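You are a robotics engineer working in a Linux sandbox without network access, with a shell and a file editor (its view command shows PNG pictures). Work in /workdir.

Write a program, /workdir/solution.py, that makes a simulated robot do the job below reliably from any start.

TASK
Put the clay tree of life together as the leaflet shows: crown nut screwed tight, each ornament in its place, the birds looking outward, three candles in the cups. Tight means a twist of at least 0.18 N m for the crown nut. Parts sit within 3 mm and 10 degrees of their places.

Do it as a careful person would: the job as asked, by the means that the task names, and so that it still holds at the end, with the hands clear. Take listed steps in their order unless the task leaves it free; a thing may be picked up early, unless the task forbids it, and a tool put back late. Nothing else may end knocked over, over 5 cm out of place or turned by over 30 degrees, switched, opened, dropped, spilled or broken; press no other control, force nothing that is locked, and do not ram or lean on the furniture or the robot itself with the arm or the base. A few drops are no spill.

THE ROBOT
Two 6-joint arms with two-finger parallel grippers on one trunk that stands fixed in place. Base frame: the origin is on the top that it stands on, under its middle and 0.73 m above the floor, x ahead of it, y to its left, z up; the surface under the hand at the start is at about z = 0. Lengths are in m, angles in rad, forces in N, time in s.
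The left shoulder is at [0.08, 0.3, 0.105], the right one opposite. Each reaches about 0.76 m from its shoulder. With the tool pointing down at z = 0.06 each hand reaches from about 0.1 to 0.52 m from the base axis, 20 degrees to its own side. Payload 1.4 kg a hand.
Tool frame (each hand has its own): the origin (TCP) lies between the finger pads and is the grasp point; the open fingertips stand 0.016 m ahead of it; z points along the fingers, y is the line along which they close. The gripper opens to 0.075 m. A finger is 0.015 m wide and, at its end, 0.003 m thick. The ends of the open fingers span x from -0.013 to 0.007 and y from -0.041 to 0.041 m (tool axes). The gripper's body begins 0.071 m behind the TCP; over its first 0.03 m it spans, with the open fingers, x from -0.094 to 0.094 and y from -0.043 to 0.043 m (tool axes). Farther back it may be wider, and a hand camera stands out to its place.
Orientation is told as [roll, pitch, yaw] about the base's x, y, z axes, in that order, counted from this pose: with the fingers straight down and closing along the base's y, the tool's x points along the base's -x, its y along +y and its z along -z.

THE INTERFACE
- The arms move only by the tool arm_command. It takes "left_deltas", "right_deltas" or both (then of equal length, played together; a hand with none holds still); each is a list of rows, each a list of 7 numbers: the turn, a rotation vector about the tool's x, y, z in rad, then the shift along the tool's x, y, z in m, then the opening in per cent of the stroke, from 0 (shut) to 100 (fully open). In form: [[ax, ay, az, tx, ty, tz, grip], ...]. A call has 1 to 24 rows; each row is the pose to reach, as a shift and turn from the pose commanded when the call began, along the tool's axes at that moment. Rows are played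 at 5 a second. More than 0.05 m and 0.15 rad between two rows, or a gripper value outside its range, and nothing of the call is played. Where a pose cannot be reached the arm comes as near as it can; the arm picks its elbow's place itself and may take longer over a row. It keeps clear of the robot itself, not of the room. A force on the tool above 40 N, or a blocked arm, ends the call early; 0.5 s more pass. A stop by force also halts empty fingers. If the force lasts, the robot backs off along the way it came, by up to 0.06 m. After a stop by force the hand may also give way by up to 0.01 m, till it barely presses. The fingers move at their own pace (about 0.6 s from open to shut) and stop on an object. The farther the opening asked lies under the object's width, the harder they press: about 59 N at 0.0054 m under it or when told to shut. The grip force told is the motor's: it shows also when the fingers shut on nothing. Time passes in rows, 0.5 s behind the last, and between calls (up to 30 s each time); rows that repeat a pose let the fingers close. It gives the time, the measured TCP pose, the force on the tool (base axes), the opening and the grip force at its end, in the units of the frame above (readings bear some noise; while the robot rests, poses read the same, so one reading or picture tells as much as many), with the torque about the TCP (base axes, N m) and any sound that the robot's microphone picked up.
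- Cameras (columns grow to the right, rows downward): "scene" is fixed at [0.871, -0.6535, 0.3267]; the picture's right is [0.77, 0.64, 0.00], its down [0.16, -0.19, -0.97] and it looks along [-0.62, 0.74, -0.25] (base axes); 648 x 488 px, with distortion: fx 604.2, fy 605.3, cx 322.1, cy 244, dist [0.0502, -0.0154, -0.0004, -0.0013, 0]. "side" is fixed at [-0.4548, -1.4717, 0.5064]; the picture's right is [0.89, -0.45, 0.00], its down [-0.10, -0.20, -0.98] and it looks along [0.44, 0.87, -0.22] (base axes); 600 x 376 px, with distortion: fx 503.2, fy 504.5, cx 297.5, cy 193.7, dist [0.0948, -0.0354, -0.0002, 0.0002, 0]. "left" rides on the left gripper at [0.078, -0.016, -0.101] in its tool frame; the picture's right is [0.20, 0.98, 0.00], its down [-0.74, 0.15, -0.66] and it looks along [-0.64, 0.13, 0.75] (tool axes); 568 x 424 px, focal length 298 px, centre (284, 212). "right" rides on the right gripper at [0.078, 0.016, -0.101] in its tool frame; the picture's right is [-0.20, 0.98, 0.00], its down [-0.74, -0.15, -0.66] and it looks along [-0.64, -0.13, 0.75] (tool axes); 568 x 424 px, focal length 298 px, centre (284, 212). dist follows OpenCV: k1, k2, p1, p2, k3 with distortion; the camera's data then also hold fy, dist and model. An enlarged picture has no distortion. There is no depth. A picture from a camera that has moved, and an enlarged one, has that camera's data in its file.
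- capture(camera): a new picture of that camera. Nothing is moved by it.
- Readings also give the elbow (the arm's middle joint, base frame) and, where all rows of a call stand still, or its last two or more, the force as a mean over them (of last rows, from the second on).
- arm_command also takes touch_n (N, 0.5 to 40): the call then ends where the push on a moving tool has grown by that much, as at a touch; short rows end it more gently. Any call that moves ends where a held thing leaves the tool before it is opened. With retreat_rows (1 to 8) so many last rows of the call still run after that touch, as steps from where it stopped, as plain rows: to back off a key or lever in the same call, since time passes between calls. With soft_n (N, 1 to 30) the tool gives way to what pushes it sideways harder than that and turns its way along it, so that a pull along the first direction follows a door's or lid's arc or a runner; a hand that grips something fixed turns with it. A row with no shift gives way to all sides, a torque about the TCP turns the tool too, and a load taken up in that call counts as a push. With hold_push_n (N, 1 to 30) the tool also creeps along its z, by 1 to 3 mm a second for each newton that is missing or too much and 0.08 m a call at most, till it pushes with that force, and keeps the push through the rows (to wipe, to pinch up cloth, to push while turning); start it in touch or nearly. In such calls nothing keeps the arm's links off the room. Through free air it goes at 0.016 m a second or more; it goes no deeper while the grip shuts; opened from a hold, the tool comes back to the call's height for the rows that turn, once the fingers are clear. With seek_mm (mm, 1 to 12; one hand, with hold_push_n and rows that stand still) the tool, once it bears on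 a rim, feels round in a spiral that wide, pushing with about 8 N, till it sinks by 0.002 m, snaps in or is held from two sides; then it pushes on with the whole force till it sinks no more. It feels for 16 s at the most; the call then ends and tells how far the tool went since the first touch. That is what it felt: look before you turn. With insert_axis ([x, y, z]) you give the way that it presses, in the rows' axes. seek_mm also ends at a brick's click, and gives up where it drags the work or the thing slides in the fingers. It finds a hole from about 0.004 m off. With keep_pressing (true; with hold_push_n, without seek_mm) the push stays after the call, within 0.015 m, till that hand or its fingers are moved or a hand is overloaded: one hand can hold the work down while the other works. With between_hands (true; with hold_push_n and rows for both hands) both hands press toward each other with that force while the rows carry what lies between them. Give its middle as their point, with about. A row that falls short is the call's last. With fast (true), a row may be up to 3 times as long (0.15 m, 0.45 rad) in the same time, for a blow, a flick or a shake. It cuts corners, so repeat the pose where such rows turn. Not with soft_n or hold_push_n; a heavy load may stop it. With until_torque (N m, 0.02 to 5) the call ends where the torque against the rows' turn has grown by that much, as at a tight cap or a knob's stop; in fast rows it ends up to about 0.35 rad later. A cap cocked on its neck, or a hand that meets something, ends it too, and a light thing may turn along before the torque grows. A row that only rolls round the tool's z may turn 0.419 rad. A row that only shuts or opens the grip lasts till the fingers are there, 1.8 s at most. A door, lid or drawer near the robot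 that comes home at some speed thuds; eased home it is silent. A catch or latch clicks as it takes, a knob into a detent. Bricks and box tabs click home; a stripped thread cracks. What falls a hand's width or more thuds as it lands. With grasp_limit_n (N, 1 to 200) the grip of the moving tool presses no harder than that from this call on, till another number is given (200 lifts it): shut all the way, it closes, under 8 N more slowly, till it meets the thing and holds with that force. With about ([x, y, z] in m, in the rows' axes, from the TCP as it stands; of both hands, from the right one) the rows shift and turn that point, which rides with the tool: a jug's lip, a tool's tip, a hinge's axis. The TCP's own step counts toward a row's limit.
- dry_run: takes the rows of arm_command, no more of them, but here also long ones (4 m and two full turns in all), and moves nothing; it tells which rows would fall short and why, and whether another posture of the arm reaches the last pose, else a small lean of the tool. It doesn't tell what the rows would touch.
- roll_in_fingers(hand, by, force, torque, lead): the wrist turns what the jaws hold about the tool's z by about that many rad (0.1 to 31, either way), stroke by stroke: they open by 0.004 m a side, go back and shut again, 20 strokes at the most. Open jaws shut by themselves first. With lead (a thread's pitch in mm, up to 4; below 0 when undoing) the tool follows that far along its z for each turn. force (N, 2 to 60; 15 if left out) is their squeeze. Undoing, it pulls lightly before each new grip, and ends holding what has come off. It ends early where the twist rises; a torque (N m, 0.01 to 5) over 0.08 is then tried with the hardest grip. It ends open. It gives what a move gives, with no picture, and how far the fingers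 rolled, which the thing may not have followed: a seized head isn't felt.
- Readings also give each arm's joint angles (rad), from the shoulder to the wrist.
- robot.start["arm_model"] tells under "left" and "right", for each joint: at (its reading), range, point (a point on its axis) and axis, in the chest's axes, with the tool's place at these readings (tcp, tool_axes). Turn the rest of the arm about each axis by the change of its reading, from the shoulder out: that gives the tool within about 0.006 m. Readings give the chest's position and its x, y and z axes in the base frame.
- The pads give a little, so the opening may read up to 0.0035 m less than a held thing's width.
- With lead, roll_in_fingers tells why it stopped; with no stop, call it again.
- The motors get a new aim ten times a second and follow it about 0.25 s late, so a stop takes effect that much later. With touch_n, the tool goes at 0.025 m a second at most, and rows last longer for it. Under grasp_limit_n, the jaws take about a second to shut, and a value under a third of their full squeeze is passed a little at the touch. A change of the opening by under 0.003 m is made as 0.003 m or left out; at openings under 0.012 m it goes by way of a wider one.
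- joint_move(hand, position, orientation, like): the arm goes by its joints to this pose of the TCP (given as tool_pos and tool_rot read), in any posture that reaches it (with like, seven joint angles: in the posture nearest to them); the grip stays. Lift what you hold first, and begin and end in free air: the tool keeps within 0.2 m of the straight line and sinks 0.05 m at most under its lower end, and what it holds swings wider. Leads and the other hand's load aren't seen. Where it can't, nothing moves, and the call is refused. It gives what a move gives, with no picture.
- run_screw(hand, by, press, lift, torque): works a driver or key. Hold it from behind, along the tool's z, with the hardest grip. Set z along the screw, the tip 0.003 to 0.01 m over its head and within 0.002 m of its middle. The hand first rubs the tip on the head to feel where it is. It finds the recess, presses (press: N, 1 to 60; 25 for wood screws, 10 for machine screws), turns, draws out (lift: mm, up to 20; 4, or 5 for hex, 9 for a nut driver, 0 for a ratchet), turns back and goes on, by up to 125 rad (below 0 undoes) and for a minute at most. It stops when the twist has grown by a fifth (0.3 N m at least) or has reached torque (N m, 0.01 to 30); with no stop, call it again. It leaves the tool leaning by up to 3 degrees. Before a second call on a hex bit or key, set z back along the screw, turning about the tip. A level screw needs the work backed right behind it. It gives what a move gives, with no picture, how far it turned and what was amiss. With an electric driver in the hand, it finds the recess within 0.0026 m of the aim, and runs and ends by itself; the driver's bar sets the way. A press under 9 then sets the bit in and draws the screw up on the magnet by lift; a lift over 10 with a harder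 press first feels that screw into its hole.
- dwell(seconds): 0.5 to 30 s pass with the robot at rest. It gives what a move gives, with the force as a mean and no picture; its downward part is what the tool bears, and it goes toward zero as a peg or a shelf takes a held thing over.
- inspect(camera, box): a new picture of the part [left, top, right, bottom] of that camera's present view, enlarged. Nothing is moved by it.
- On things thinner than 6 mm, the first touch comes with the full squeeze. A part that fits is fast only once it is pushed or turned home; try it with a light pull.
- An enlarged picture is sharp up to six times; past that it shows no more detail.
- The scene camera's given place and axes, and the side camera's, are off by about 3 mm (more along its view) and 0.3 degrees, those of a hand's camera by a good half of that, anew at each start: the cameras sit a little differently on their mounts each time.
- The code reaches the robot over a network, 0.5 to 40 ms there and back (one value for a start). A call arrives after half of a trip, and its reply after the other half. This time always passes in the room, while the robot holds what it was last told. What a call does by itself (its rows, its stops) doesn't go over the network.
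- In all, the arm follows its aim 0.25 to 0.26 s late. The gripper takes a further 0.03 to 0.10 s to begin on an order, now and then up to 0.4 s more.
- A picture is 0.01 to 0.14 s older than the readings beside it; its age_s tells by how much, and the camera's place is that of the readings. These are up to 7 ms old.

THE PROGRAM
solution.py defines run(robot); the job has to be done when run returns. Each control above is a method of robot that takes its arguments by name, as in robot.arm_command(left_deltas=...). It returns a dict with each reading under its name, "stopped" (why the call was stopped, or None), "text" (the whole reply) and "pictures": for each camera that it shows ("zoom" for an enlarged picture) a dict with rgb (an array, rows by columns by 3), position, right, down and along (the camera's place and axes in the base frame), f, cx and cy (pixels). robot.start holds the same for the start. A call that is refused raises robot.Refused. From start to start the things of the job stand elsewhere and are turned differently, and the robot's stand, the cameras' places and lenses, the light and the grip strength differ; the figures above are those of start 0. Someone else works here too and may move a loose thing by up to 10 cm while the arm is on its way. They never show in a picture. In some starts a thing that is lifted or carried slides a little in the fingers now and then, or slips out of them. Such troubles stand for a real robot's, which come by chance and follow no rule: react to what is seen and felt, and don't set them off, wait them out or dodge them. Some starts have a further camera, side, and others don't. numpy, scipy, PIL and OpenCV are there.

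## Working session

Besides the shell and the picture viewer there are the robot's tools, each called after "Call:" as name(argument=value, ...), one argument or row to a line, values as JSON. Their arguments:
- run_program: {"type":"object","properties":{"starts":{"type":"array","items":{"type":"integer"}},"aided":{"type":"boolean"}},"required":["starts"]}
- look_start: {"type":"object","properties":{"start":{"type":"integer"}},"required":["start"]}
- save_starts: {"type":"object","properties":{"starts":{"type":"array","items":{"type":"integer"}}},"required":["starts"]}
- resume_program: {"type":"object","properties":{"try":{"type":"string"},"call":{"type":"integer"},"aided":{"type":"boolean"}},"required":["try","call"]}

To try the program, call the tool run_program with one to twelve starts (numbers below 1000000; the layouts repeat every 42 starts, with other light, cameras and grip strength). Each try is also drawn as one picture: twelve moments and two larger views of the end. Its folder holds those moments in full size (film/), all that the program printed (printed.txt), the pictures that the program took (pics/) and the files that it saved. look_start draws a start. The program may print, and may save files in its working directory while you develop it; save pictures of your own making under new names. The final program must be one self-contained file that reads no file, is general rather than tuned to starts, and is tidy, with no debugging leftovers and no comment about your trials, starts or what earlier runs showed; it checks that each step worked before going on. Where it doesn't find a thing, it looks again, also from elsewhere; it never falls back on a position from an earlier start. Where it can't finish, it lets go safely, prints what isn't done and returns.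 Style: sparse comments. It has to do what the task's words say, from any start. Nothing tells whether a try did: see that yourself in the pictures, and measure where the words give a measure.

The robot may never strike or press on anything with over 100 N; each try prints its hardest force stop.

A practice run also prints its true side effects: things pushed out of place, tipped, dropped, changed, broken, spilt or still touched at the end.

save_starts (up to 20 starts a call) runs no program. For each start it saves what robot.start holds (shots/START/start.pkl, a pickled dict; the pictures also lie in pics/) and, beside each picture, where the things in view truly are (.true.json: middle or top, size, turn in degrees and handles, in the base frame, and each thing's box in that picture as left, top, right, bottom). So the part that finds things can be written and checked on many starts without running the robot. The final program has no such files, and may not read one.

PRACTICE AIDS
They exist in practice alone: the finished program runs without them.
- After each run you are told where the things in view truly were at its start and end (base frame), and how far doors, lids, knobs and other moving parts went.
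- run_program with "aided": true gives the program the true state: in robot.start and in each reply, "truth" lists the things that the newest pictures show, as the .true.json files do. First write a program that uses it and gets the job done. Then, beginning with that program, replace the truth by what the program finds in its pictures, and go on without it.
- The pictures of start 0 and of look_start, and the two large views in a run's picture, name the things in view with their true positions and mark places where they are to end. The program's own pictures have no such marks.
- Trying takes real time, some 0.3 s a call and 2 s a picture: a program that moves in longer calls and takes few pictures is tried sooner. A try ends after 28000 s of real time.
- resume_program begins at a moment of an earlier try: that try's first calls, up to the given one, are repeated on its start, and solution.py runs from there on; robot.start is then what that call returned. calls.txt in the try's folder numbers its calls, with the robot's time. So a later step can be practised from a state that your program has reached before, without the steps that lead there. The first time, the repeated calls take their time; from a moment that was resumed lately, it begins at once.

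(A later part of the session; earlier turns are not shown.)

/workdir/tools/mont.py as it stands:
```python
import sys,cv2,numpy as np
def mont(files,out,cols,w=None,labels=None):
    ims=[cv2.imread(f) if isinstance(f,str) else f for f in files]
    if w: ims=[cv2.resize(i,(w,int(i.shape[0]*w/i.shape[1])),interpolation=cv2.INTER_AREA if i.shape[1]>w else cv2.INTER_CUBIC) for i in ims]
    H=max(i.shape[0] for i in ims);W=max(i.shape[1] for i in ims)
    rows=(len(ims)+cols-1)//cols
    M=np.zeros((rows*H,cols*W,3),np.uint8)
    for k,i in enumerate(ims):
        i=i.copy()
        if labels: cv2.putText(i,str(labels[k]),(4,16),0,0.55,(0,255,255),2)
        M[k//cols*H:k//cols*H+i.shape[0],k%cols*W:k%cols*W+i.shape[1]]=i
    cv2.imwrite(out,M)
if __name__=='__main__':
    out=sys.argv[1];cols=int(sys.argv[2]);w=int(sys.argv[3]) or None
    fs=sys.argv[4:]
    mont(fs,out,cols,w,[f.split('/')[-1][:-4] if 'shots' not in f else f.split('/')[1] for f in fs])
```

Call:
run_program(
  starts=[4,7,9,10,14,18,24,26,31,33,37,38],
  aided=true,
)

```text
start 4: the program ran to its end; ended at 0 s after 1 calls; force stops 0; side effects: none; picture: runs/005_start4/film.png
truly, at the start (base frame, m): tree foot middle [0.28, -0.037, 0.075], turned -89.0 degrees; long bough middle [0.403, 0.177, 0.031], turned 87.0 degrees; trunk bead middle [0.161, -0.145, 0.018], turned -11.0 degrees; short bough middle [0.386, -0.234, 0.021], turned 33.0 degrees; clay cactus middle [0.242, 0.378, 0.026], turned 15.0 degrees; clay pomegranate middle [0.341, 0.16, 0.02], turned 72.0 degrees; clay flower middle [0.149, -0.003, 0.016], turned -118.0 degrees; clay bird middle [0.172, 0.404, 0.015], turned -162.0 degrees; clay bird middle [0.515, 0.243, 0.007], turned 38.0 degrees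; clay flower middle [0.133, 0.22, 0.016], turned 132.0 degrees; clay cactus middle [0.1, 0.12, 0.026], turned -93.0 degrees; clay pomegranate middle [0.401, -0.143, 0.02], turned -82.0 degrees; purple candle middle [0.42, -0.043, 0.034], turned -156.0 degrees; purple candle middle [0.114, -0.154, 0.034], turned 114.0 degrees; purple candle middle [0.218, -0.431, 0.034], turned 125.0 degrees; crown nut middle [0.398, -0.32, 0.017], turned -162.0 degrees
truly, at the end (base frame, m): tree foot middle [0.28, -0.037, 0.075], turned -89.0 degrees; long bough middle [0.403, 0.177, 0.031], turned 87.0 degrees; trunk bead middle [0.161, -0.145, 0.018], turned -11.0 degrees; short bough middle [0.386, -0.234, 0.021], turned 33.0 degrees; clay cactus middle [0.242, 0.378, 0.026], turned 15.0 degrees; clay pomegranate middle [0.341, 0.16, 0.02], turned 72.0 degrees; clay flower middle [0.149, -0.003, 0.016], turned -118.0 degrees; clay bird middle [0.172, 0.404, 0.015], turned -162.0 degrees; clay bird middle [0.515, 0.243, 0.007], turned 38.0 degrees; clay flower middle [0.133, 0.22, 0.016], turned 132.0 degrees; clay cactus middle [0.1, 0.12, 0.026], turned -93.0 degrees; clay pomegranate middle [0.401, -0.143, 0.02], turned -82.0 degrees; purple candle middle [0.42, -0.043, 0.034], turned -156.0 degrees; purple candle middle [0.114, -0.154, 0.034], turned 114.0 degrees; purple candle middle [0.218, -0.431, 0.034], turned 125.0 degrees; crown nut middle [0.398, -0.32, 0.017], turned -162.0 degrees
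{'name': 'tree foot', 'centre': [0.28, -0.037, 0.075], 'size': [0.148, 0.148, 0.149], 'yaw': -89.0, 'tilt': 0, 'foot_top_z': [0.0, 0.149]}

start 7: the program ran to its end; ended at 0 s after 1 calls; force stops 0; side effects: none; picture: runs/005_start7/film.png
truly, at the start (base frame, m): tree foot middle [0.331, -0.076, 0.075], turned -80.0 degrees; long bough middle [0.454, 0.239, 0.031], turned -85.0 degrees; trunk bead middle [0.482, -0.139, 0.018], turned -82.0 degrees; short bough middle [0.475, -0.421, 0.021], turned -119.0 degrees; clay cactus middle [0.168, -0.062, 0.026], turned -49.0 degrees; clay pomegranate middle [0.522, 0.263, 0.02], turned 158.0 degrees; clay flower middle [0.346, 0.318, 0.016], turned 113.0 degrees; clay bird middle [0.184, -0.183, 0.007], turned -77.0 degrees; clay bird middle [0.101, 0.033, 0.007], turned 79.0 degrees; clay flower middle [0.206, -0.168, 0.016], turned -23.0 degrees; clay cactus middle [0.197, 0.241, 0.026], turned 81.0 degrees; clay pomegranate middle [0.146, 0.087, 0.012], turned -6.0 degrees; purple candle middle [0.36, -0.209, 0.034], turned 82.0 degrees; purple candle middle [0.237, -0.258, 0.034], turned -70.0 degrees; purple candle middle [0.219, -0.303, 0.034], turned 5.0 degrees; crown nut middle [0.428, -0.222, 0.017], turned 131.0 degrees
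truly, at the end (base frame, m): tree foot middle [0.331, -0.076, 0.075], turned -80.0 degrees; long bough middle [0.454, 0.239, 0.031], turned -85.0 degrees; trunk bead middle [0.482, -0.139, 0.018], turned -82.0 degrees; short bough middle [0.475, -0.421, 0.021], turned -119.0 degrees; clay cactus middle [0.168, -0.062, 0.026], turned -49.0 degrees; clay pomegranate middle [0.522, 0.263, 0.02], turned 158.0 degrees; clay flower middle [0.346, 0.318, 0.016], turned 113.0 degrees; clay bird middle [0.184, -0.183, 0.007], turned -77.0 degrees; clay bird middle [0.101, 0.033, 0.007], turned 79.0 degrees; clay flower middle [0.206, -0.168, 0.016], turned -23.0 degrees; clay cactus middle [0.197, 0.241, 0.026], turned 81.0 degrees; clay pomegranate middle [0.146, 0.087, 0.012], turned -6.0 degrees; purple candle middle [0.36, -0.209, 0.034], turned 82.0 degrees; purple candle middle [0.237, -0.258, 0.034], turned -70.0 degrees; purple candle middle [0.219, -0.303, 0.034], turned 5.0 degrees; crown nut middle [0.428, -0.222, 0.017], turned 131.0 degrees
{'name': 'tree foot', 'centre': [0.331, -0.076, 0.075], 'size': [0.148, 0.148, 0.149], 'yaw': -80.0, 'tilt': 0, 'foot_top_z': [0.0, 0.149]}

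start 9: the program ran to its end; ended at 0 s after 2 calls; force stops 0; side effects: none; picture: runs/005_start9/film.png
truly, at the start (base frame, m): tree foot middle [0.295, 0.053, 0.075], turned 17.0 degrees; long bough middle [0.418, 0.31, 0.031], turned -89.0 degrees; trunk bead middle [0.132, 0.145, 0.018], turned -18.0 degrees; short bough middle [0.486, -0.272, 0.021], turned -138.0 degrees; clay cactus middle [0.181, 0.323, 0.026], turned 153.0 degrees; clay pomegranate middle [0.161, 0.478, 0.02], turned -165.0 degrees; clay flower middle [0.342, 0.255, 0.016], turned -111.0 degrees; clay bird middle [0.222, 0.484, 0.007], turned -26.0 degrees; clay bird middle [0.389, 0.45, 0.015], turned 56.0 degrees; clay flower middle [0.474, 0.304, 0.016], turned -122.0 degrees; clay cactus middle [0.144, 0.264, 0.026], turned 86.0 degrees; clay pomegranate middle [0.166, -0.105, 0.02], turned 165.0 degrees; purple candle middle [0.444, -0.101, 0.034], turned -162.0 degrees; purple candle middle [0.318, -0.078, 0.034], turned -108.0 degrees; purple candle middle [0.156, -0.232, 0.034], turned -28.0 degrees; crown nut middle [0.423, 0.006, 0.017], turned 99.0 degrees
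truly, at the end (base frame, m): tree foot middle [0.295, 0.053, 0.075], turned 17.0 degrees; long bough middle [0.418, 0.31, 0.031], turned -89.0 degrees; trunk bead middle [0.132, 0.145, 0.018], turned -18.0 degrees; short bough middle [0.486, -0.272, 0.021], turned -138.0 degrees; clay cactus middle [0.181, 0.323, 0.026], turned 153.0 degrees; clay pomegranate middle [0.161, 0.478, 0.02], turned -165.0 degrees; clay flower middle [0.342, 0.255, 0.016], turned -111.0 degrees; clay bird middle [0.222, 0.484, 0.007], turned -26.0 degrees; clay bird middle [0.389, 0.45, 0.015], turned 56.0 degrees; clay flower middle [0.474, 0.304, 0.016], turned -122.0 degrees; clay cactus middle [0.144, 0.264, 0.026], turned 86.0 degrees; clay pomegranate middle [0.166, -0.105, 0.02], turned 165.0 degrees; purple candle middle [0.444, -0.101, 0.034], turned -162.0 degrees; purple candle middle [0.318, -0.078, 0.034], turned -108.0 degrees; purple candle middle [0.156, -0.232, 0.034], turned -28.0 degrees; crown nut middle [0.423, 0.006, 0.017], turned 99.0 degrees
{'name': 'tree foot', 'centre': [0.295, 0.053, 0.075], 'size': [0.148, 0.148, 0.149], 'yaw': 17.0, 'tilt': 0, 'foot_top_z': [0.0, 0.149]}

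start 10: the program ran to its end; ended at 0 s after 1 calls; force stops 0; side effects: none; picture: runs/005_start10/film.png
truly, at the start (base frame, m): tree foot middle [0.384, -0.007, 0.075], turned 17.0 degrees; long bough middle [0.554, 0.286, 0.031], turned 179.0 degrees; trunk bead middle [0.171, -0.046, 0.018], turned -5.0 degrees; short bough middle [0.498, -0.307, 0.021], turned -98.0 degrees; clay cactus middle [0.534, 0.351, 0.026], turned -120.0 degrees; clay pomegranate middle [0.234, 0.043, 0.02], turned -26.0 degrees; clay flower middle [0.243, 0.095, 0.016], turned 178.0 degrees; clay bird middle [0.485, 0.198, 0.007], turned -90.0 degrees; clay bird middle [0.226, 0.251, 0.014], turned 144.0 degrees; clay flower middle [0.465, 0.356, 0.016], turned 162.0 degrees; clay cactus middle [0.198, 0.091, 0.026], turned 95.0 degrees; clay pomegranate middle [0.436, 0.208, 0.02], turned -94.0 degrees; purple candle middle [0.218, -0.395, 0.034], turned 52.0 degrees; purple candle middle [0.219, -0.002, 0.034], turned -73.0 degrees; purple candle middle [0.477, -0.21, 0.034], turned -69.0 degrees; crown nut middle [0.112, -0.153, 0.017], turned 69.0 degrees
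truly, at the end (base frame, m): tree foot middle [0.384, -0.007, 0.075], turned 17.0 degrees; long bough middle [0.554, 0.286, 0.031], turned 179.0 degrees; trunk bead middle [0.171, -0.046, 0.018], turned -5.0 degrees; short bough middle [0.498, -0.307, 0.021], turned -98.0 degrees; clay cactus middle [0.534, 0.351, 0.026], turned -120.0 degrees; clay pomegranate middle [0.234, 0.043, 0.02], turned -26.0 degrees; clay flower middle [0.243, 0.095, 0.016], turned 178.0 degrees; clay bird middle [0.485, 0.198, 0.007], turned -90.0 degrees; clay bird middle [0.226, 0.251, 0.014], turned 144.0 degrees; clay flower middle [0.465, 0.356, 0.016], turned 162.0 degrees; clay cactus middle [0.198, 0.091, 0.026], turned 95.0 degrees; clay pomegranate middle [0.436, 0.208, 0.02], turned -94.0 degrees; purple candle middle [0.218, -0.395, 0.034], turned 52.0 degrees; purple candle middle [0.219, -0.002, 0.034], turned -73.0 degrees; purple candle middle [0.477, -0.21, 0.034], turned -69.0 degrees; crown nut middle [0.112, -0.153, 0.017], turned 69.0 degrees
{'name': 'tree foot', 'centre': [0.384, -0.007, 0.075], 'size': [0.148, 0.148, 0.149], 'yaw': 17.0, 'tilt': 0, 'foot_top_z': [0.0, 0.149]}

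start 14: the program ran to its end; ended at 0 s after 2 calls; force stops 0; side effects: none; picture: runs/005_start14/film.png
truly, at the start (base frame, m): tree foot middle [0.304, 0.052, 0.075], turned -92.0 degrees; long bough middle [0.486, 0.198, 0.031], turned 94.0 degrees; trunk bead middle [0.433, -0.33, 0.018], turned -95.0 degrees; short bough middle [0.443, -0.192, 0.021], turned -80.0 degrees; clay cactus middle [0.271, 0.424, 0.026], turned 7.0 degrees; clay pomegranate middle [0.218, 0.201, 0.02], turned 120.0 degrees; clay flower middle [0.414, 0.239, 0.016], turned 88.0 degrees; clay bird middle [0.468, 0.102, 0.011], turned 178.0 degrees; clay bird middle [0.201, 0.234, 0.007], turned 142.0 degrees; clay flower middle [0.344, 0.434, 0.016], turned -133.0 degrees; clay cactus middle [0.482, -0.036, 0.026], turned -118.0 degrees; clay pomegranate middle [0.152, 0.028, 0.02], turned -88.0 degrees; purple candle middle [0.174, -0.157, 0.034], turned -147.0 degrees; purple candle middle [0.322, -0.141, 0.034], turned -81.0 degrees; purple candle middle [0.473, -0.095, 0.034], turned -35.0 degrees; crown nut middle [0.08, 0.038, 0.017], turned -24.0 degrees
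truly, at the end (base frame, m): tree foot middle [0.304, 0.052, 0.075], turned -92.0 degrees; long bough middle [0.486, 0.198, 0.031], turned 94.0 degrees; trunk bead middle [0.433, -0.33, 0.018], turned -95.0 degrees; short bough middle [0.443, -0.192, 0.021], turned -80.0 degrees; clay cactus middle [0.271, 0.424, 0.026], turned 7.0 degrees; clay pomegranate middle [0.218, 0.201, 0.02], turned 120.0 degrees; clay flower middle [0.414, 0.239, 0.016], turned 88.0 degrees; clay bird middle [0.468, 0.102, 0.011], turned 178.0 degrees; clay bird middle [0.201, 0.234, 0.007], turned 142.0 degrees; clay flower middle [0.344, 0.434, 0.016], turned -133.0 degrees; clay cactus middle [0.482, -0.036, 0.026], turned -118.0 degrees; clay pomegranate middle [0.152, 0.028, 0.02], turned -88.0 degrees; purple candle middle [0.174, -0.157, 0.034], turned -147.0 degrees; purple candle middle [0.322, -0.141, 0.034], turned -81.0 degrees; purple candle middle [0.473, -0.095, 0.034], turned -35.0 degrees; crown nut middle [0.08, 0.038, 0.017], turned -24.0 degrees
{'name': 'tree foot', 'centre': [0.304, 0.052, 0.075], 'size': [0.148, 0.148, 0.149], 'yaw': -92.0, 'tilt': 0, 'foot_top_z': [0.0, 0.149]}

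start 18: the program ran to its end; ended at 0 s after 2 calls; force stops 0; side effects: none; picture: runs/005_start18/film.png
truly, at the start (base frame, m): tree foot middle [0.273, -0.025, 0.075], turned -86.0 degrees; long bough middle [0.408, 0.357, 0.031], turned -82.0 degrees; trunk bead middle [0.348, -0.199, 0.018], turned -180.0 degrees; short bough middle [0.138, -0.038, 0.021], turned 86.0 degrees; clay cactus middle [0.116, 0.081, 0.026], turned 87.0 degrees; clay pomegranate middle [0.313, 0.433, 0.02], turned -111.0 degrees; clay flower middle [0.283, 0.343, 0.016], turned 7.0 degrees; clay bird middle [0.477, 0.069, 0.013], turned 159.0 degrees; clay bird middle [0.347, 0.149, 0.007], turned -51.0 degrees; clay flower middle [0.22, 0.395, 0.016], turned -101.0 degrees; clay cactus middle [0.118, 0.149, 0.026], turned -34.0 degrees; clay pomegranate middle [0.395, -0.016, 0.02], turned -79.0 degrees; purple candle middle [0.172, -0.382, 0.034], turned 151.0 degrees; purple candle middle [0.434, -0.185, 0.034], turned -49.0 degrees; purple candle middle [0.127, -0.133, 0.034], turned -135.0 degrees; crown nut middle [0.417, -0.254, 0.017], turned 30.0 degrees
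truly, at the end (base frame, m): tree foot middle [0.273, -0.025, 0.075], turned -86.0 degrees; long bough middle [0.408, 0.357, 0.031], turned -82.0 degrees; trunk bead middle [0.348, -0.199, 0.018], turned -180.0 degrees; short bough middle [0.138, -0.038, 0.021], turned 86.0 degrees; clay cactus middle [0.116, 0.081, 0.026], turned 87.0 degrees; clay pomegranate middle [0.313, 0.433, 0.02], turned -111.0 degrees; clay flower middle [0.283, 0.343, 0.016], turned 7.0 degrees; clay bird middle [0.477, 0.069, 0.013], turned 159.0 degrees; clay bird middle [0.347, 0.149, 0.007], turned -51.0 degrees; clay flower middle [0.22, 0.395, 0.016], turned -101.0 degrees; clay cactus middle [0.118, 0.149, 0.026], turned -34.0 degrees; clay pomegranate middle [0.395, -0.016, 0.02], turned -79.0 degrees; purple candle middle [0.172, -0.382, 0.034], turned 151.0 degrees; purple candle middle [0.434, -0.185, 0.034], turned -49.0 degrees; purple candle middle [0.127, -0.133, 0.034], turned -135.0 degrees; crown nut middle [0.417, -0.254, 0.017], turned 30.0 degrees
{'name': 'tree foot', 'centre': [0.273, -0.025, 0.075], 'size': [0.148, 0.148, 0.149], 'yaw': -86.0, 'tilt': 0, 'foot_top_z': [0.0, 0.149]}

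start 24: the program ran to its end; ended at 0 s after 1 calls; force stops 0; side effects: none; picture: runs/005_start24/film.png
truly, at the start (base frame, m): tree foot middle [0.186, -0.05, 0.075], turned 19.0 degrees; long bough middle [0.491, 0.308, 0.031], turned -91.0 degrees; trunk bead middle [0.471, -0.229, 0.018], turned 81.0 degrees; short bough middle [0.376, -0.071, 0.021], turned 100.0 degrees; clay cactus middle [0.563, 0.348, 0.026], turned 154.0 degrees; clay pomegranate middle [0.184, 0.226, 0.02], turned 136.0 degrees; clay flower middle [0.435, 0.397, 0.016], turned -96.0 degrees; clay bird middle [0.334, 0.423, 0.007], turned 121.0 degrees; clay bird middle [0.338, 0.359, 0.031], turned -90.0 degrees; clay flower middle [0.432, 0.301, 0.016], turned -161.0 degrees; clay cactus middle [0.145, 0.087, 0.026], turned 163.0 degrees; clay pomegranate middle [0.177, 0.454, 0.02], turned -164.0 degrees; purple candle middle [0.579, -0.257, 0.034], turned -141.0 degrees; purple candle middle [0.411, -0.291, 0.034], turned -139.0 degrees; purple candle middle [0.48, -0.063, 0.034], turned 173.0 degrees; crown nut middle [0.414, -0.236, 0.017], turned -145.0 degrees
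truly, at the end (base frame, m): tree foot middle [0.186, -0.05, 0.075], turned 19.0 degrees; long bough middle [0.491, 0.308, 0.031], turned -91.0 degrees; trunk bead middle [0.471, -0.229, 0.018], turned 81.0 degrees; short bough middle [0.376, -0.071, 0.021], turned 100.0 degrees; clay cactus middle [0.563, 0.348, 0.026], turned 154.0 degrees; clay pomegranate middle [0.184, 0.226, 0.02], turned 136.0 degrees; clay flower middle [0.435, 0.397, 0.016], turned -96.0 degrees; clay bird middle [0.334, 0.423, 0.007], turned 121.0 degrees; clay bird middle [0.338, 0.359, 0.031], turned -90.0 degrees; clay flower middle [0.432, 0.301, 0.016], turned -161.0 degrees; clay cactus middle [0.145, 0.087, 0.026], turned 163.0 degrees; clay pomegranate middle [0.177, 0.454, 0.02], turned -164.0 degrees; purple candle middle [0.579, -0.257, 0.034], turned -141.0 degrees; purple candle middle [0.411, -0.291, 0.034], turned -139.0 degrees; purple candle middle [0.48, -0.063, 0.034], turned 173.0 degrees; crown nut middle [0.414, -0.236, 0.017], turned -145.0 degrees
{'name': 'tree foot', 'centre': [0.186, -0.05, 0.075], 'size': [0.148, 0.148, 0.149], 'yaw': 19.0, 'tilt': 0, 'foot_top_z': [0.0, 0.149]}

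start 26: the program ran to its end; ended at 0 s after 1 calls; force stops 0; side effects: none; picture: runs/005_start26/film.png
truly, at the start (base frame, m): tree foot middle [0.332, 0.04, 0.075], turned 10.0 degrees; long bough middle [0.454, 0.351, 0.031], turned -96.0 degrees; trunk bead middle [0.457, -0.19, 0.018], turned 9.0 degrees; short bough middle [0.47, -0.264, 0.021], turned 172.0 degrees; clay cactus middle [0.449, 0.125, 0.026], turned 2.0 degrees; clay pomegranate middle [0.178, 0.286, 0.02], turned 168.0 degrees; clay flower middle [0.13, 0.075, 0.016], turned 94.0 degrees; clay bird middle [0.325, -0.108, 0.007], turned 112.0 degrees; clay bird middle [0.378, 0.271, 0.015], turned -35.0 degrees; clay flower middle [0.156, 0.159, 0.016], turned 81.0 degrees; clay cactus middle [0.145, 0.205, 0.026], turned 0.0 degrees; clay pomegranate middle [0.381, 0.355, 0.02], turned -1.0 degrees; purple candle middle [0.19, -0.153, 0.034], turned -160.0 degrees; purple candle middle [0.187, 0.002, 0.034], turned 86.0 degrees; purple candle middle [0.195, -0.112, 0.034], turned -79.0 degrees; crown nut middle [0.476, -0.029, 0.017], turned 13.0 degrees
truly, at the end (base frame, m): tree foot middle [0.332, 0.04, 0.075], turned 10.0 degrees; long bough middle [0.454, 0.351, 0.031], turned -96.0 degrees; trunk bead middle [0.457, -0.19, 0.018], turned 9.0 degrees; short bough middle [0.47, -0.264, 0.021], turned 172.0 degrees; clay cactus middle [0.449, 0.125, 0.026], turned 2.0 degrees; clay pomegranate middle [0.178, 0.286, 0.02], turned 168.0 degrees; clay flower middle [0.13, 0.075, 0.016], turned 94.0 degrees; clay bird middle [0.325, -0.108, 0.007], turned 112.0 degrees; clay bird middle [0.378, 0.271, 0.015], turned -35.0 degrees; clay flower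 middle [0.156, 0.159, 0.016], turned 81.0 degrees; clay cactus middle [0.145, 0.205, 0.026], turned 0.0 degrees; clay pomegranate middle [0.381, 0.355, 0.02], turned -1.0 degrees; purple candle middle [0.19, -0.153, 0.034], turned -160.0 degrees; purple candle middle [0.187, 0.002, 0.034], turned 86.0 degrees; purple candle middle [0.195, -0.112, 0.034], turned -79.0 degrees; crown nut middle [0.476, -0.029, 0.017], turned 13.0 degrees
{'name': 'tree foot', 'centre': [0.332, 0.04, 0.075], 'size': [0.148, 0.148, 0.149], 'yaw': 10.0, 'tilt': 0, 'foot_top_z': [0.0, 0.149]}

start 31: the program ran to its end; ended at 0 s after 2 calls; force stops 0; side effects: none; picture: runs/005_start31/film.png
truly, at the start (base frame, m): tree foot middle [0.332, -0.125, 0.075], turned -25.0 degrees; long bough middle [0.481, 0.168, 0.031], turned -88.0 degrees; trunk bead middle [0.484, -0.429, 0.018], turned -1.0 degrees; short bough middle [0.459, -0.329, 0.021], turned 33.0 degrees; clay cactus middle [0.131, -0.1, 0.026], turned -53.0 degrees; clay pomegranate middle [0.199, -0.063, 0.02], turned 105.0 degrees; clay flower middle [0.421, 0.23, 0.016], turned -59.0 degrees; clay bird middle [0.445, 0.326, 0.007], turned 67.0 degrees; clay bird middle [0.33, 0.028, 0.015], turned -175.0 degrees; clay flower middle [0.134, 0.057, 0.016], turned -144.0 degrees; clay cactus middle [0.427, 0.289, 0.026], turned -104.0 degrees; clay pomegranate middle [0.152, 0.281, 0.012], turned -115.0 degrees; purple candle middle [0.166, -0.515, 0.034], turned 88.0 degrees; purple candle middle [0.392, -0.47, 0.034], turned 78.0 degrees; purple candle middle [0.236, -0.326, 0.034], turned -126.0 degrees; crown nut middle [0.497, -0.113, 0.017], turned 42.0 degrees
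truly, at the end (base frame, m): tree foot middle [0.332, -0.125, 0.075], turned -25.0 degrees; long bough middle [0.481, 0.168, 0.031], turned -88.0 degrees; trunk bead middle [0.484, -0.429, 0.018], turned -1.0 degrees; short bough middle [0.459, -0.329, 0.021], turned 33.0 degrees; clay cactus middle [0.131, -0.1, 0.026], turned -53.0 degrees; clay pomegranate middle [0.199, -0.063, 0.02], turned 105.0 degrees; clay flower middle [0.421, 0.23, 0.016], turned -59.0 degrees; clay bird middle [0.445, 0.326, 0.007], turned 67.0 degrees; clay bird middle [0.33, 0.028, 0.015], turned -175.0 degrees; clay flower middle [0.134, 0.057, 0.016], turned -144.0 degrees; clay cactus middle [0.427, 0.289, 0.026], turned -104.0 degrees; clay pomegranate middle [0.152, 0.281, 0.012], turned -115.0 degrees; purple candle middle [0.166, -0.515, 0.034], turned 88.0 degrees; purple candle middle [0.392, -0.47, 0.034], turned 78.0 degrees; purple candle middle [0.236, -0.326, 0.034], turned -126.0 degrees; crown nut middle [0.497, -0.113, 0.017], turned 42.0 degrees
{'name': 'tree foot', 'centre': [0.332, -0.125, 0.075], 'size': [0.148, 0.148, 0.149], 'yaw': -25.0, 'tilt': 0, 'foot_top_z': [0.0, 0.149]}

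start 33: the program ran to its end; ended at 0 s after 3 calls; force stops 0; side effects: none; picture: runs/005_start33/film.png
truly, at the start (base frame, m): tree foot middle [0.329, 0.032, 0.075], turned 179.0 degrees; long bough middle [0.475, 0.309, 0.031], turned -98.0 degrees; trunk bead middle [0.196, 0.073, 0.018], turned -64.0 degrees; short bough middle [0.45, -0.159, 0.021], turned 128.0 degrees; clay cactus middle [0.395, 0.175, 0.026], turned -56.0 degrees; clay pomegranate middle [0.138, 0.285, 0.012], turned -168.0 degrees; clay flower middle [0.421, 0.373, 0.016], turned 100.0 degrees; clay bird middle [0.165, -0.002, 0.007], turned -1.0 degrees; clay bird middle [0.185, 0.368, 0.007], turned -85.0 degrees; clay flower middle [0.127, 0.079, 0.016], turned -57.0 degrees; clay cactus middle [0.446, 0.205, 0.021], turned -114.0 degrees; clay pomegranate middle [0.465, -0.056, 0.02], turned -148.0 degrees; purple candle middle [0.392, -0.39, 0.034], turned 171.0 degrees; purple candle middle [0.42, -0.314, 0.034], turned 109.0 degrees; purple candle middle [0.342, -0.094, 0.034], turned -17.0 degrees; crown nut middle [0.227, -0.386, 0.017], turned 86.0 degrees
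truly, at the end (base frame, m): tree foot middle [0.329, 0.032, 0.075], turned 179.0 degrees; long bough middle [0.475, 0.309, 0.031], turned -98.0 degrees; trunk bead middle [0.196, 0.073, 0.018], turned -64.0 degrees; short bough middle [0.45, -0.159, 0.021], turned 128.0 degrees; clay cactus middle [0.395, 0.175, 0.026], turned -56.0 degrees; clay pomegranate middle [0.138, 0.285, 0.012], turned -168.0 degrees; clay flower middle [0.421, 0.373, 0.016], turned 100.0 degrees; clay bird middle [0.165, -0.002, 0.007], turned -1.0 degrees; clay bird middle [0.185, 0.368, 0.007], turned -85.0 degrees; clay flower middle [0.127, 0.079, 0.016], turned -57.0 degrees; clay cactus middle [0.446, 0.205, 0.021], turned -114.0 degrees; clay pomegranate middle [0.465, -0.056, 0.02], turned -148.0 degrees; purple candle middle [0.392, -0.39, 0.034], turned 171.0 degrees; purple candle middle [0.42, -0.314, 0.034], turned 109.0 degrees; purple candle middle [0.342, -0.094, 0.034], turned -17.0 degrees; crown nut middle [0.227, -0.386, 0.017], turned 86.0 degrees
{'name': 'tree foot', 'centre': [0.329, 0.032, 0.075], 'size': [0.148, 0.148, 0.149], 'yaw': 179.0, 'tilt': 0, 'foot_top_z': [0.0, 0.149]}

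start 37: the program ran to its end; ended at 0 s after 2 calls; force stops 0; side effects: none; picture: runs/005_start37/film.png
truly, at the start (base frame, m): tree foot middle [0.307, -0.191, 0.075], turned -88.0 degrees; long bough middle [0.481, 0.041, 0.031], turned -87.0 degrees; trunk bead middle [0.393, -0.315, 0.018], turned 177.0 degrees; short bough middle [0.439, -0.425, 0.021], turned -40.0 degrees; clay cactus middle [0.284, -0.077, 0.026], turned 1.0 degrees; clay pomegranate middle [0.421, 0.049, 0.019], turned -160.0 degrees; clay flower middle [0.113, 0.1, 0.016], turned 157.0 degrees; clay bird middle [0.454, -0.104, 0.007], turned 165.0 degrees; clay bird middle [0.183, 0.184, 0.007], turned -68.0 degrees; clay flower middle [0.405, 0.185, 0.016], turned -103.0 degrees; clay cactus middle [0.326, 0.239, 0.026], turned 144.0 degrees; clay pomegranate middle [0.159, -0.089, 0.02], turned -102.0 degrees; purple candle middle [0.133, -0.465, 0.034], turned 47.0 degrees; purple candle middle [0.153, -0.219, 0.009], turned 96.0 degrees; purple candle middle [0.199, -0.318, 0.034], turned -30.0 degrees; crown nut middle [0.246, -0.618, 0.017], turned -106.0 degrees
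truly, at the end (base frame, m): tree foot middle [0.307, -0.191, 0.075], turned -88.0 degrees; long bough middle [0.481, 0.041, 0.031], turned -87.0 degrees; trunk bead middle [0.393, -0.315, 0.018], turned 177.0 degrees; short bough middle [0.439, -0.425, 0.021], turned -40.0 degrees; clay cactus middle [0.284, -0.077, 0.026], turned 1.0 degrees; clay pomegranate middle [0.421, 0.049, 0.019], turned -160.0 degrees; clay flower middle [0.113, 0.1, 0.016], turned 157.0 degrees; clay bird middle [0.454, -0.104, 0.007], turned 165.0 degrees; clay bird middle [0.183, 0.184, 0.007], turned -68.0 degrees; clay flower middle [0.405, 0.185, 0.016], turned -103.0 degrees; clay cactus middle [0.326, 0.239, 0.026], turned 144.0 degrees; clay pomegranate middle [0.159, -0.089, 0.02], turned -102.0 degrees; purple candle middle [0.133, -0.465, 0.034], turned 47.0 degrees; purple candle middle [0.153, -0.219, 0.009], turned 96.0 degrees; purple candle middle [0.199, -0.318, 0.034], turned -30.0 degrees; crown nut middle [0.246, -0.618, 0.017], turned -106.0 degrees
{'name': 'tree foot', 'centre': [0.307, -0.191, 0.075], 'size': [0.148, 0.148, 0.149], 'yaw': -88.0, 'tilt': 0, 'foot_top_z': [0.0, 0.149]}

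start 38: the program ran to its end; ended at 0 s after 1 calls; force stops 0; side effects: none; picture: runs/005_start38/film.png
truly, at the start (base frame, m): tree foot middle [0.301, -0.07, 0.075], turned -118.0 degrees; long bough middle [0.45, 0.116, 0.031], turned 88.0 degrees; trunk bead middle [0.35, -0.294, 0.018], turned 97.0 degrees; short bough middle [0.428, -0.412, 0.021], turned 0.0 degrees; clay cactus middle [0.206, 0.211, 0.012], turned -91.0 degrees; clay pomegranate middle [0.392, 0.141, 0.02], turned 50.0 degrees; clay flower middle [0.474, 0.336, 0.016], turned 143.0 degrees; clay bird middle [0.094, 0.173, 0.007], turned -81.0 degrees; clay bird middle [0.128, 0.098, 0.007], turned -116.0 degrees; clay flower middle [0.169, 0.236, 0.016], turned -163.0 degrees; clay cactus middle [0.535, 0.109, 0.026], turned 11.0 degrees; clay pomegranate middle [0.183, 0.085, 0.02], turned -11.0 degrees; purple candle middle [0.501, -0.281, 0.034], turned -164.0 degrees; purple candle middle [0.232, -0.198, 0.034], turned -126.0 degrees; purple candle middle [0.222, -0.473, 0.034], turned -12.0 degrees; crown nut middle [0.453, -0.202, 0.017], turned -125.0 degrees
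truly, at the end (base frame, m): tree foot middle [0.301, -0.07, 0.075], turned -118.0 degrees; long bough middle [0.45, 0.116, 0.031], turned 88.0 degrees; trunk bead middle [0.35, -0.294, 0.018], turned 97.0 degrees; short bough middle [0.428, -0.412, 0.021], turned 0.0 degrees; clay cactus middle [0.206, 0.211, 0.012], turned -91.0 degrees; clay pomegranate middle [0.392, 0.141, 0.02], turned 50.0 degrees; clay flower middle [0.474, 0.336, 0.016], turned 143.0 degrees; clay bird middle [0.094, 0.173, 0.007], turned -81.0 degrees; clay bird middle [0.128, 0.098, 0.007], turned -116.0 degrees; clay flower middle [0.169, 0.236, 0.016], turned -163.0 degrees; clay cactus middle [0.535, 0.109, 0.026], turned 11.0 degrees; clay pomegranate middle [0.183, 0.085, 0.02], turned -11.0 degrees; purple candle middle [0.501, -0.281, 0.034], turned -164.0 degrees; purple candle middle [0.232, -0.198, 0.034], turned -126.0 degrees; purple candle middle [0.222, -0.473, 0.034], turned -12.0 degrees; crown nut middle [0.453, -0.202, 0.017], turned -125.0 degrees
{'name': 'tree foot', 'centre': [0.301, -0.07, 0.075], 'size': [0.148, 0.148, 0.149], 'yaw': -118.0, 'tilt': 0, 'foot_top_z': [0.0, 0.149]}
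```

```bash
cd /workdir; python3 - <<'E'
import glob,sys
sys.path.insert(0,'tools')
from mont import mont
fs=sorted(glob.glob('runs/005_*/pics/*zoom.png'))
mont(fs,'tmp/m1.png',5,380,[f.split('/')[1][9:] for f in fs])
E
ls runs/005_start4
```

```text
calls.txt
film
film.png
odd_0.png
pics
printed.txt
solution.py
```

View /workdir/tmp/m1.png

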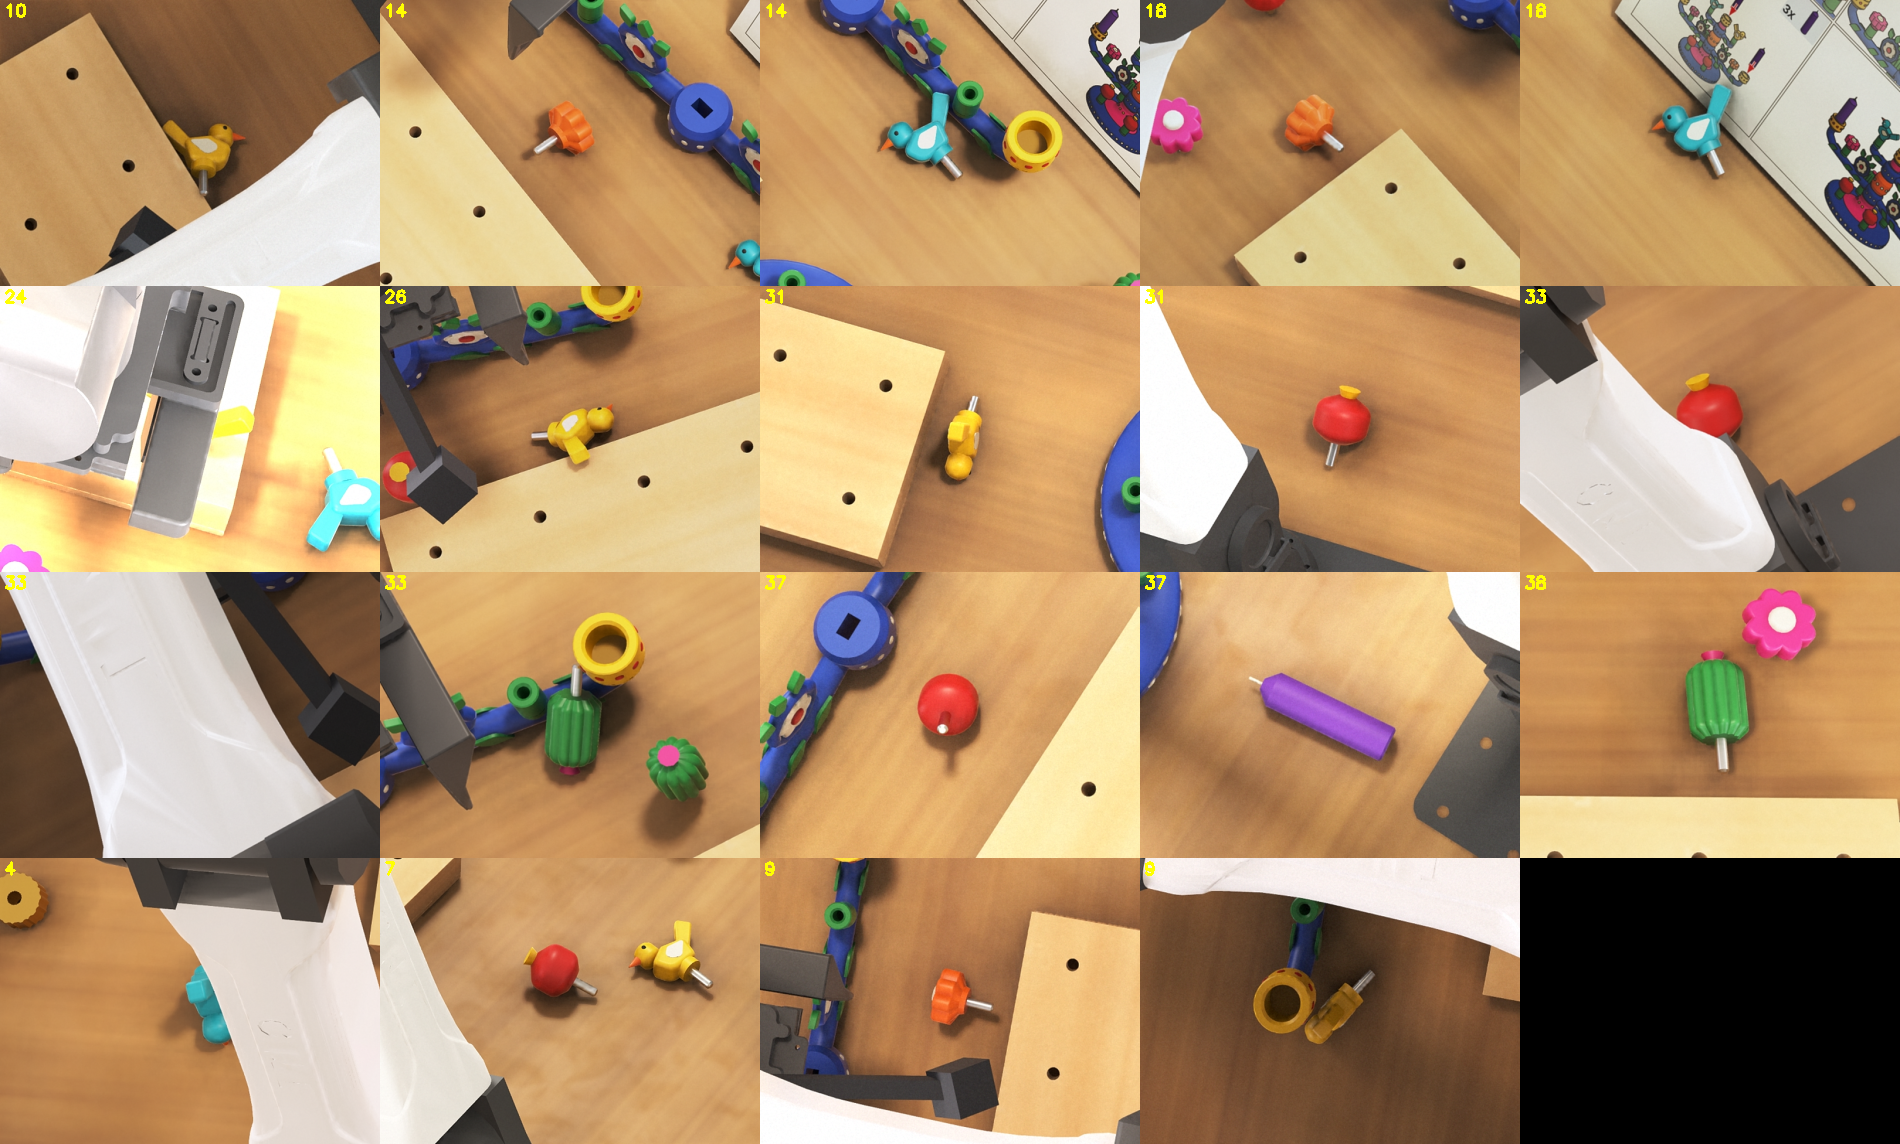

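```bash
cd /workdir; cat > tools/kin.py <<'E'
import pickle,numpy as np
from scipy.spatial.transform import Rotation as Rot
def rv(v): return Rot.from_rotvec(v).as_matrix()
class Arm:
    def __init__(s,m,chest):
        k=[0,1,3,4,5,6]
        s.at=np.array(m['at'])[k]; s.rng=np.array(m['range'])[k]; s.pt=np.array(m['point'])[k]+chest; s.ax=np.array(m['axis'])[k]
        s.ax/=np.linalg.norm(s.ax,axis=1)[:,None]
        s.p=np.array(m['tcp'])+chest; u,_,v=np.linalg.svd(np.array(m['tool_axes']).T); s.R=u@v
    def fk(s,q,full=False):
        R=np.eye(3);t=np.zeros(3);P=[];A=[]
        for i in range(6):
            P.append(R@s.pt[i]+t);A.append(R@s.ax[i])
            r=rv(s.ax[i]*(q[i]-s.at[i]))
            t=t+R@(s.pt[i]-r@s.pt[i]);R=R@r
        if full: return R@s.p+t,R@s.R,np.array(P),np.array(A)
        return R@s.p+t,R@s.R
if __name__=='__main__':
    d=pickle.load(open('/workdir/shots/0/start.pkl','rb'))
    np.set_printoptions(precision=4,suppress=True)
    for h in('left','right'):
        a=Arm(d['arm_model'][h],np.array([0,0,0.105]))
        for x in a.fk([0,0,np.pi/2,np.pi/2,np.pi/2,0],True): print(x)
    for s in (21,36,39,12):
        d=pickle.load(open(f'/workdir/shots/{s}/start.pkl','rb'))
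        for h in('left','right'):
            a=Arm(d['arm_model'][h],np.array([0,0,0.105]))
            print(s,h,a.fk([0,0,np.pi/2,np.pi/2,np.pi/2,0])[0],d['arm_model'][h]['at'],d[h+'_tool_rot'])
E
python3 tools/kin.py
```

```text
[0.281  0.3    0.1887]
[[-1.  0.  0.]
 [ 0.  1. -0.]
 [-0. -0. -1.]]
[[0.06   0.3    0.0641]
 [0.08   0.3    0.105 ]
 [0.08   0.3    0.3691]
 [0.3249 0.3    0.4291]
 [0.3645 0.3    0.355 ]
 [0.325  0.3    0.3198]]
[[ 0.      0.     -1.    ]
 [ 0.0001  1.      0.    ]
 [ 0.0001  1.      0.    ]
 [ 0.0001  1.     -0.    ]
 [ 1.     -0.0001 -0.    ]
 [-0.      0.      1.    ]]
[ 0.281  -0.2999  0.1888]
[[-1.  0.  0.]
 [ 0.  1.  0.]
 [-0.  0. -1.]]
[[ 0.06   -0.3     0.0641]
 [ 0.08   -0.3     0.105 ]
 [ 0.08   -0.3     0.369 ]
 [ 0.325  -0.2999  0.4291]
 [ 0.3645 -0.3     0.3551]
 [ 0.325  -0.3     0.3198]]
[[ 0.      0.      1.    ]
 [-0.0001  1.      0.    ]
 [-0.0001  1.     -0.    ]
 [-0.0001  1.     -0.    ]
 [-1.     -0.0001 -0.    ]
 [ 0.0001  0.0001 -1.    ]]
21 left [0.281  0.3    0.1888] [0.00454, 0.43406, 0.0, 1.2713, 1.42977, 1.56504, 0.01379] [-0.005, -0.007, 0.009]
21 right [ 0.281  -0.3001  0.1887] [-1.02974, 0.02251, 0.0, 1.78041, 1.34687, 1.57935, -1.01753] [0.001, 0.012, -0.012]
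36 left [0.281  0.3    0.1887] [-0.83113, 0.06667, 0.0, 1.73835, 1.34443, 1.57708, -0.81978] [-0.002, 0.01, 0.01]
36 right [ 0.281  -0.3     0.1888] [0.00314, 0.43179, 0.0, 1.27217, 1.4275, 1.56399, 0.01309] [0.007, -0.01, -0.011]
39 left [0.281  0.3    0.1887] [-0.8121, 0.07226, 0.0, 1.78984, 1.28805, 1.57725, -0.8039] [-0.002, 0.01, 0.009]
39 right [ 0.281  -0.3     0.1887] [0.00419, 0.43319, 0.0, 1.2713, 1.43082, 1.56434, 0.01169] [0.007, -0.005, -0.007]
12 left [0.281  0.3    0.1888] [0.00506, 0.42761, 0.0, 1.35926, 1.34617, 1.56277, 0.01309] [-0.009, -0.009, 0.009]
12 right [ 0.281  -0.2999  0.1887] [0.00367, 0.43424, 0.0, 1.26973, 1.4289, 1.56434, 0.01169] [0.007, -0.008, -0.009]
```

```bash
cd /workdir; cat > solution.py <<'E'
import cv2, numpy as np, time, pickle
def run(robot):
    def show(n,r,t0):
        print('==',n,round(time.time()-t0,2),list(r.get('pictures',{})),r['stopped'])
        print(r['text'])
    t=time.time(); r=robot.arm_command(right_deltas=[[0,0,0,0,0,-0.01,100]]); show('up',r,t); print(list(r))
    t=time.time(); r=robot.dwell(seconds=0.5); show('dwell',r,t)
    t=time.time(); r=robot.dry_run(right_deltas=[[0,0,0,0,0,-0.1,100]]); show('dry',r,t)
    t=time.time(); r=robot.joint_move(hand='right',position=[0.36,-0.3,0.14],orientation=[0,0,0]); show('jm',r,t)
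    t=time.time(); r=robot.capture(camera='right'); show('cap',r,t)
    t=time.time(); r=robot.capture(camera='scene'); show('cap',r,t)
    t=time.time(); r=robot.inspect(camera='right',box=[150,100,434,312]); show('insp',r,t)
    t=time.time(); r=robot.inspect(camera='scene',box=[60,60,360,360]); show('insp',r,t)
    t=time.time(); r=robot.inspect(camera='right',box=[150.5,100.2,434,132]); show('insp',r,t); print(r['pictures']['zoom']['rgb'].shape)
    for yaw in (-0.9,0.67,1.4):
        t=time.time(); r=robot.joint_move(hand='right',position=[0.36,-0.3,0.14],orientation=[0,0,yaw]); print(time.time()-t,r['time_s'],r['right_tool_pos'],r['right_tool_rot'])
        robot.inspect(camera='scene',box=[40,60,400,340])
    t=time.time(); r=robot.arm_command(right_deltas=[[0,0,0,0,0,0,0]]*24); print(time.time()-t,r['time_s'])
    robot.inspect(camera='scene',box=[40,60,400,340])
E
```

```text
(no output)
```

Call:
run_program(
  starts=[0],
)

```text
start 0: the program ran to its end; ended at 12 s after 17 calls; force stops 0; side effects: none; picture: runs/006_start0/film.png
truly, at the start (base frame, m): tree foot middle [0.43, -0.011, 0.075], turned 84.0 degrees; long bough middle [0.477, 0.237, 0.031], turned -94.0 degrees; trunk bead middle [0.472, -0.192, 0.018], turned -124.0 degrees; short bough middle [0.491, -0.276, 0.021], turned -31.0 degrees; clay cactus middle [0.247, 0.44, 0.026], turned 6.0 degrees; clay pomegranate middle [0.413, 0.156, 0.02], turned 179.0 degrees; clay flower middle [0.221, 0.149, 0.016], turned 92.0 degrees; clay bird middle [0.333, 0.086, 0.007], turned 138.0 degrees; clay bird middle [0.164, 0.075, 0.007], turned -29.0 degrees; clay flower middle [0.189, 0.231, 0.016], turned 110.0 degrees; clay cactus middle [0.4, 0.348, 0.026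], turned -82.0 degrees; clay pomegranate middle [0.152, 0.316, 0.02], turned -117.0 degrees; purple candle middle [0.395, -0.293, 0.034], turned -51.0 degrees; purple candle middle [0.263, -0.088, 0.034], turned 73.0 degrees; purple candle middle [0.398, -0.385, 0.034], turned -79.0 degrees; crown nut middle [0.211, -0.003, 0.017], turned 17.0 degrees
truly, at the end (base frame, m): tree foot middle [0.43, -0.011, 0.075], turned 84.0 degrees; long bough middle [0.477, 0.237, 0.031], turned -94.0 degrees; trunk bead middle [0.472, -0.192, 0.018], turned -124.0 degrees; short bough middle [0.491, -0.276, 0.021], turned -31.0 degrees; clay cactus middle [0.247, 0.44, 0.026], turned 6.0 degrees; clay pomegranate middle [0.413, 0.156, 0.02], turned 179.0 degrees; clay flower middle [0.221, 0.149, 0.016], turned 92.0 degrees; clay bird middle [0.333, 0.086, 0.007], turned 138.0 degrees; clay bird middle [0.164, 0.075, 0.007], turned -29.0 degrees; clay flower middle [0.189, 0.231, 0.016], turned 110.0 degrees; clay cactus middle [0.4, 0.348, 0.026], turned -82.0 degrees; clay pomegranate middle [0.152, 0.316, 0.02], turned -117.0 degrees; purple candle middle [0.395, -0.293, 0.034], turned -51.0 degrees; purple candle middle [0.263, -0.088, 0.034], turned 73.0 degrees; purple candle middle [0.398, -0.385, 0.034], turned -79.0 degrees; crown nut middle [0.211, -0.003, 0.017], turned 17.0 degrees
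ce', 'right_joint angles', 'right_elbow', "right joints allow a turn about the tool's z of", 'chest position', 'chest axes', 'pictures']
== dwell 0.62 [] None
time_s: 1.8
left_tool_pos: [0.3999, 0.2962, 0.1304]
left_tool_rot: [-0.009, -0.009, 0.007]
left_ft_force: [0.3, 0.4, -0.4]
left_mean force: [0.38, -0.07, 0.1]
left_wrist_torque: [-0.01, 0.02, -0.02]
left_grip_width: 0.0749
left_gripper_force: 0.1
left_joint angles: [0.005, 0.435, 0.0, 1.272, 1.428, 1.562, 0.012]
left_elbow: [0.191, 0.299, 0.345]
right_tool_pos: [0.3999, -0.2969, 0.1414]
right_tool_rot: [0.007, -0.012, -0.005]
right_ft_force: [-1.9, -0.5, -0.7]
right_mean force: [-2.15, -0.04, -1.07]
right_wrist_torque: [0.03, 0.0, -0.07]
right_grip_width: 0.0749
right_gripper_force: 0.0
right_joint angles: [0.005, 0.436, 0.0, 1.225, 1.468, 1.564, 0.01]
right_elbow: [0.1912, -0.2991, 0.344]
chest position: [0.0001, -0.0, 0.1049]
chest axes: [[1.0, 0.0, 0.0], [0.0, 1.0, 0.0], [0.0, 0.0, 1.0]]
== dry 0.08 [] None
right hand would fall short: row 1 (row 1: joint 4 at its end (1 is at the shoulder); short by 0.086 m and 0.0 rad; no clear posture reaches the last pose from here; it does with the tool turned by [0.367, -0.367, 0.0] rad about the base axes)
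== jm 0.61 [] None
time_s: 2.7
left_tool_pos: [0.3999, 0.2961, 0.1304]
left_tool_rot: [-0.009, -0.009, 0.007]
left_ft_force: [0.7, -0.5, 0.0]
left_wrist_torque: [-0.04, 0.0, -0.03]
left_grip_width: 0.0749
left_gripper_force: 0.2
left_joint angles: [0.005, 0.435, 0.0, 1.272, 1.428, 1.562, 0.012]
left_elbow: [0.191, 0.299, 0.345]
right_tool_pos: [0.3578, -0.2987, 0.1399]
right_tool_rot: [0.005, 0.019, -0.005]
right_ft_force: [1.8, -0.3, 1.4]
right_wrist_torque: [0.0, 0.03, 0.01]
right_grip_width: 0.0749
right_gripper_force: 0.1
right_joint angles: [0.002, 0.286, 0.0, 1.44, 1.433, 1.566, 0.005]
right_elbow: [0.155, -0.2999, 0.358]
chest position: [0.0001, -0.0, 0.1049]
chest axes: [[1.0, 0.0, 0.0], [0.0, 1.0, 0.0], [0.0, 0.0, 1.0]]
== cap 0.7 ['right'] None
taken
== cap 0.96 ['scene'] None
taken
== insp 0.5 ['zoom'] None
2.00 times; it has an f, cx and cy of its own
== insp 1.01 ['zoom'] None
1.63 times; it has an f, cx and cy of its own
== insp 0.39 ['zoom'] None
2.00 times; it has an f, cx and cy of its own
(424, 568, 3)
0.83628249168396 3.9 [0.3568, -0.3008, 0.1393] [-0.005, 0.012, -0.845]
0.9258623123168945 5.2 [0.3569, -0.2976, 0.1404] [0.004, -0.002, 0.609]
0.6968321800231934 6.2 [0.3561, -0.2994, 0.1394] [0.011, -0.002, 1.346]
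3.8007984161376953 11.9
```

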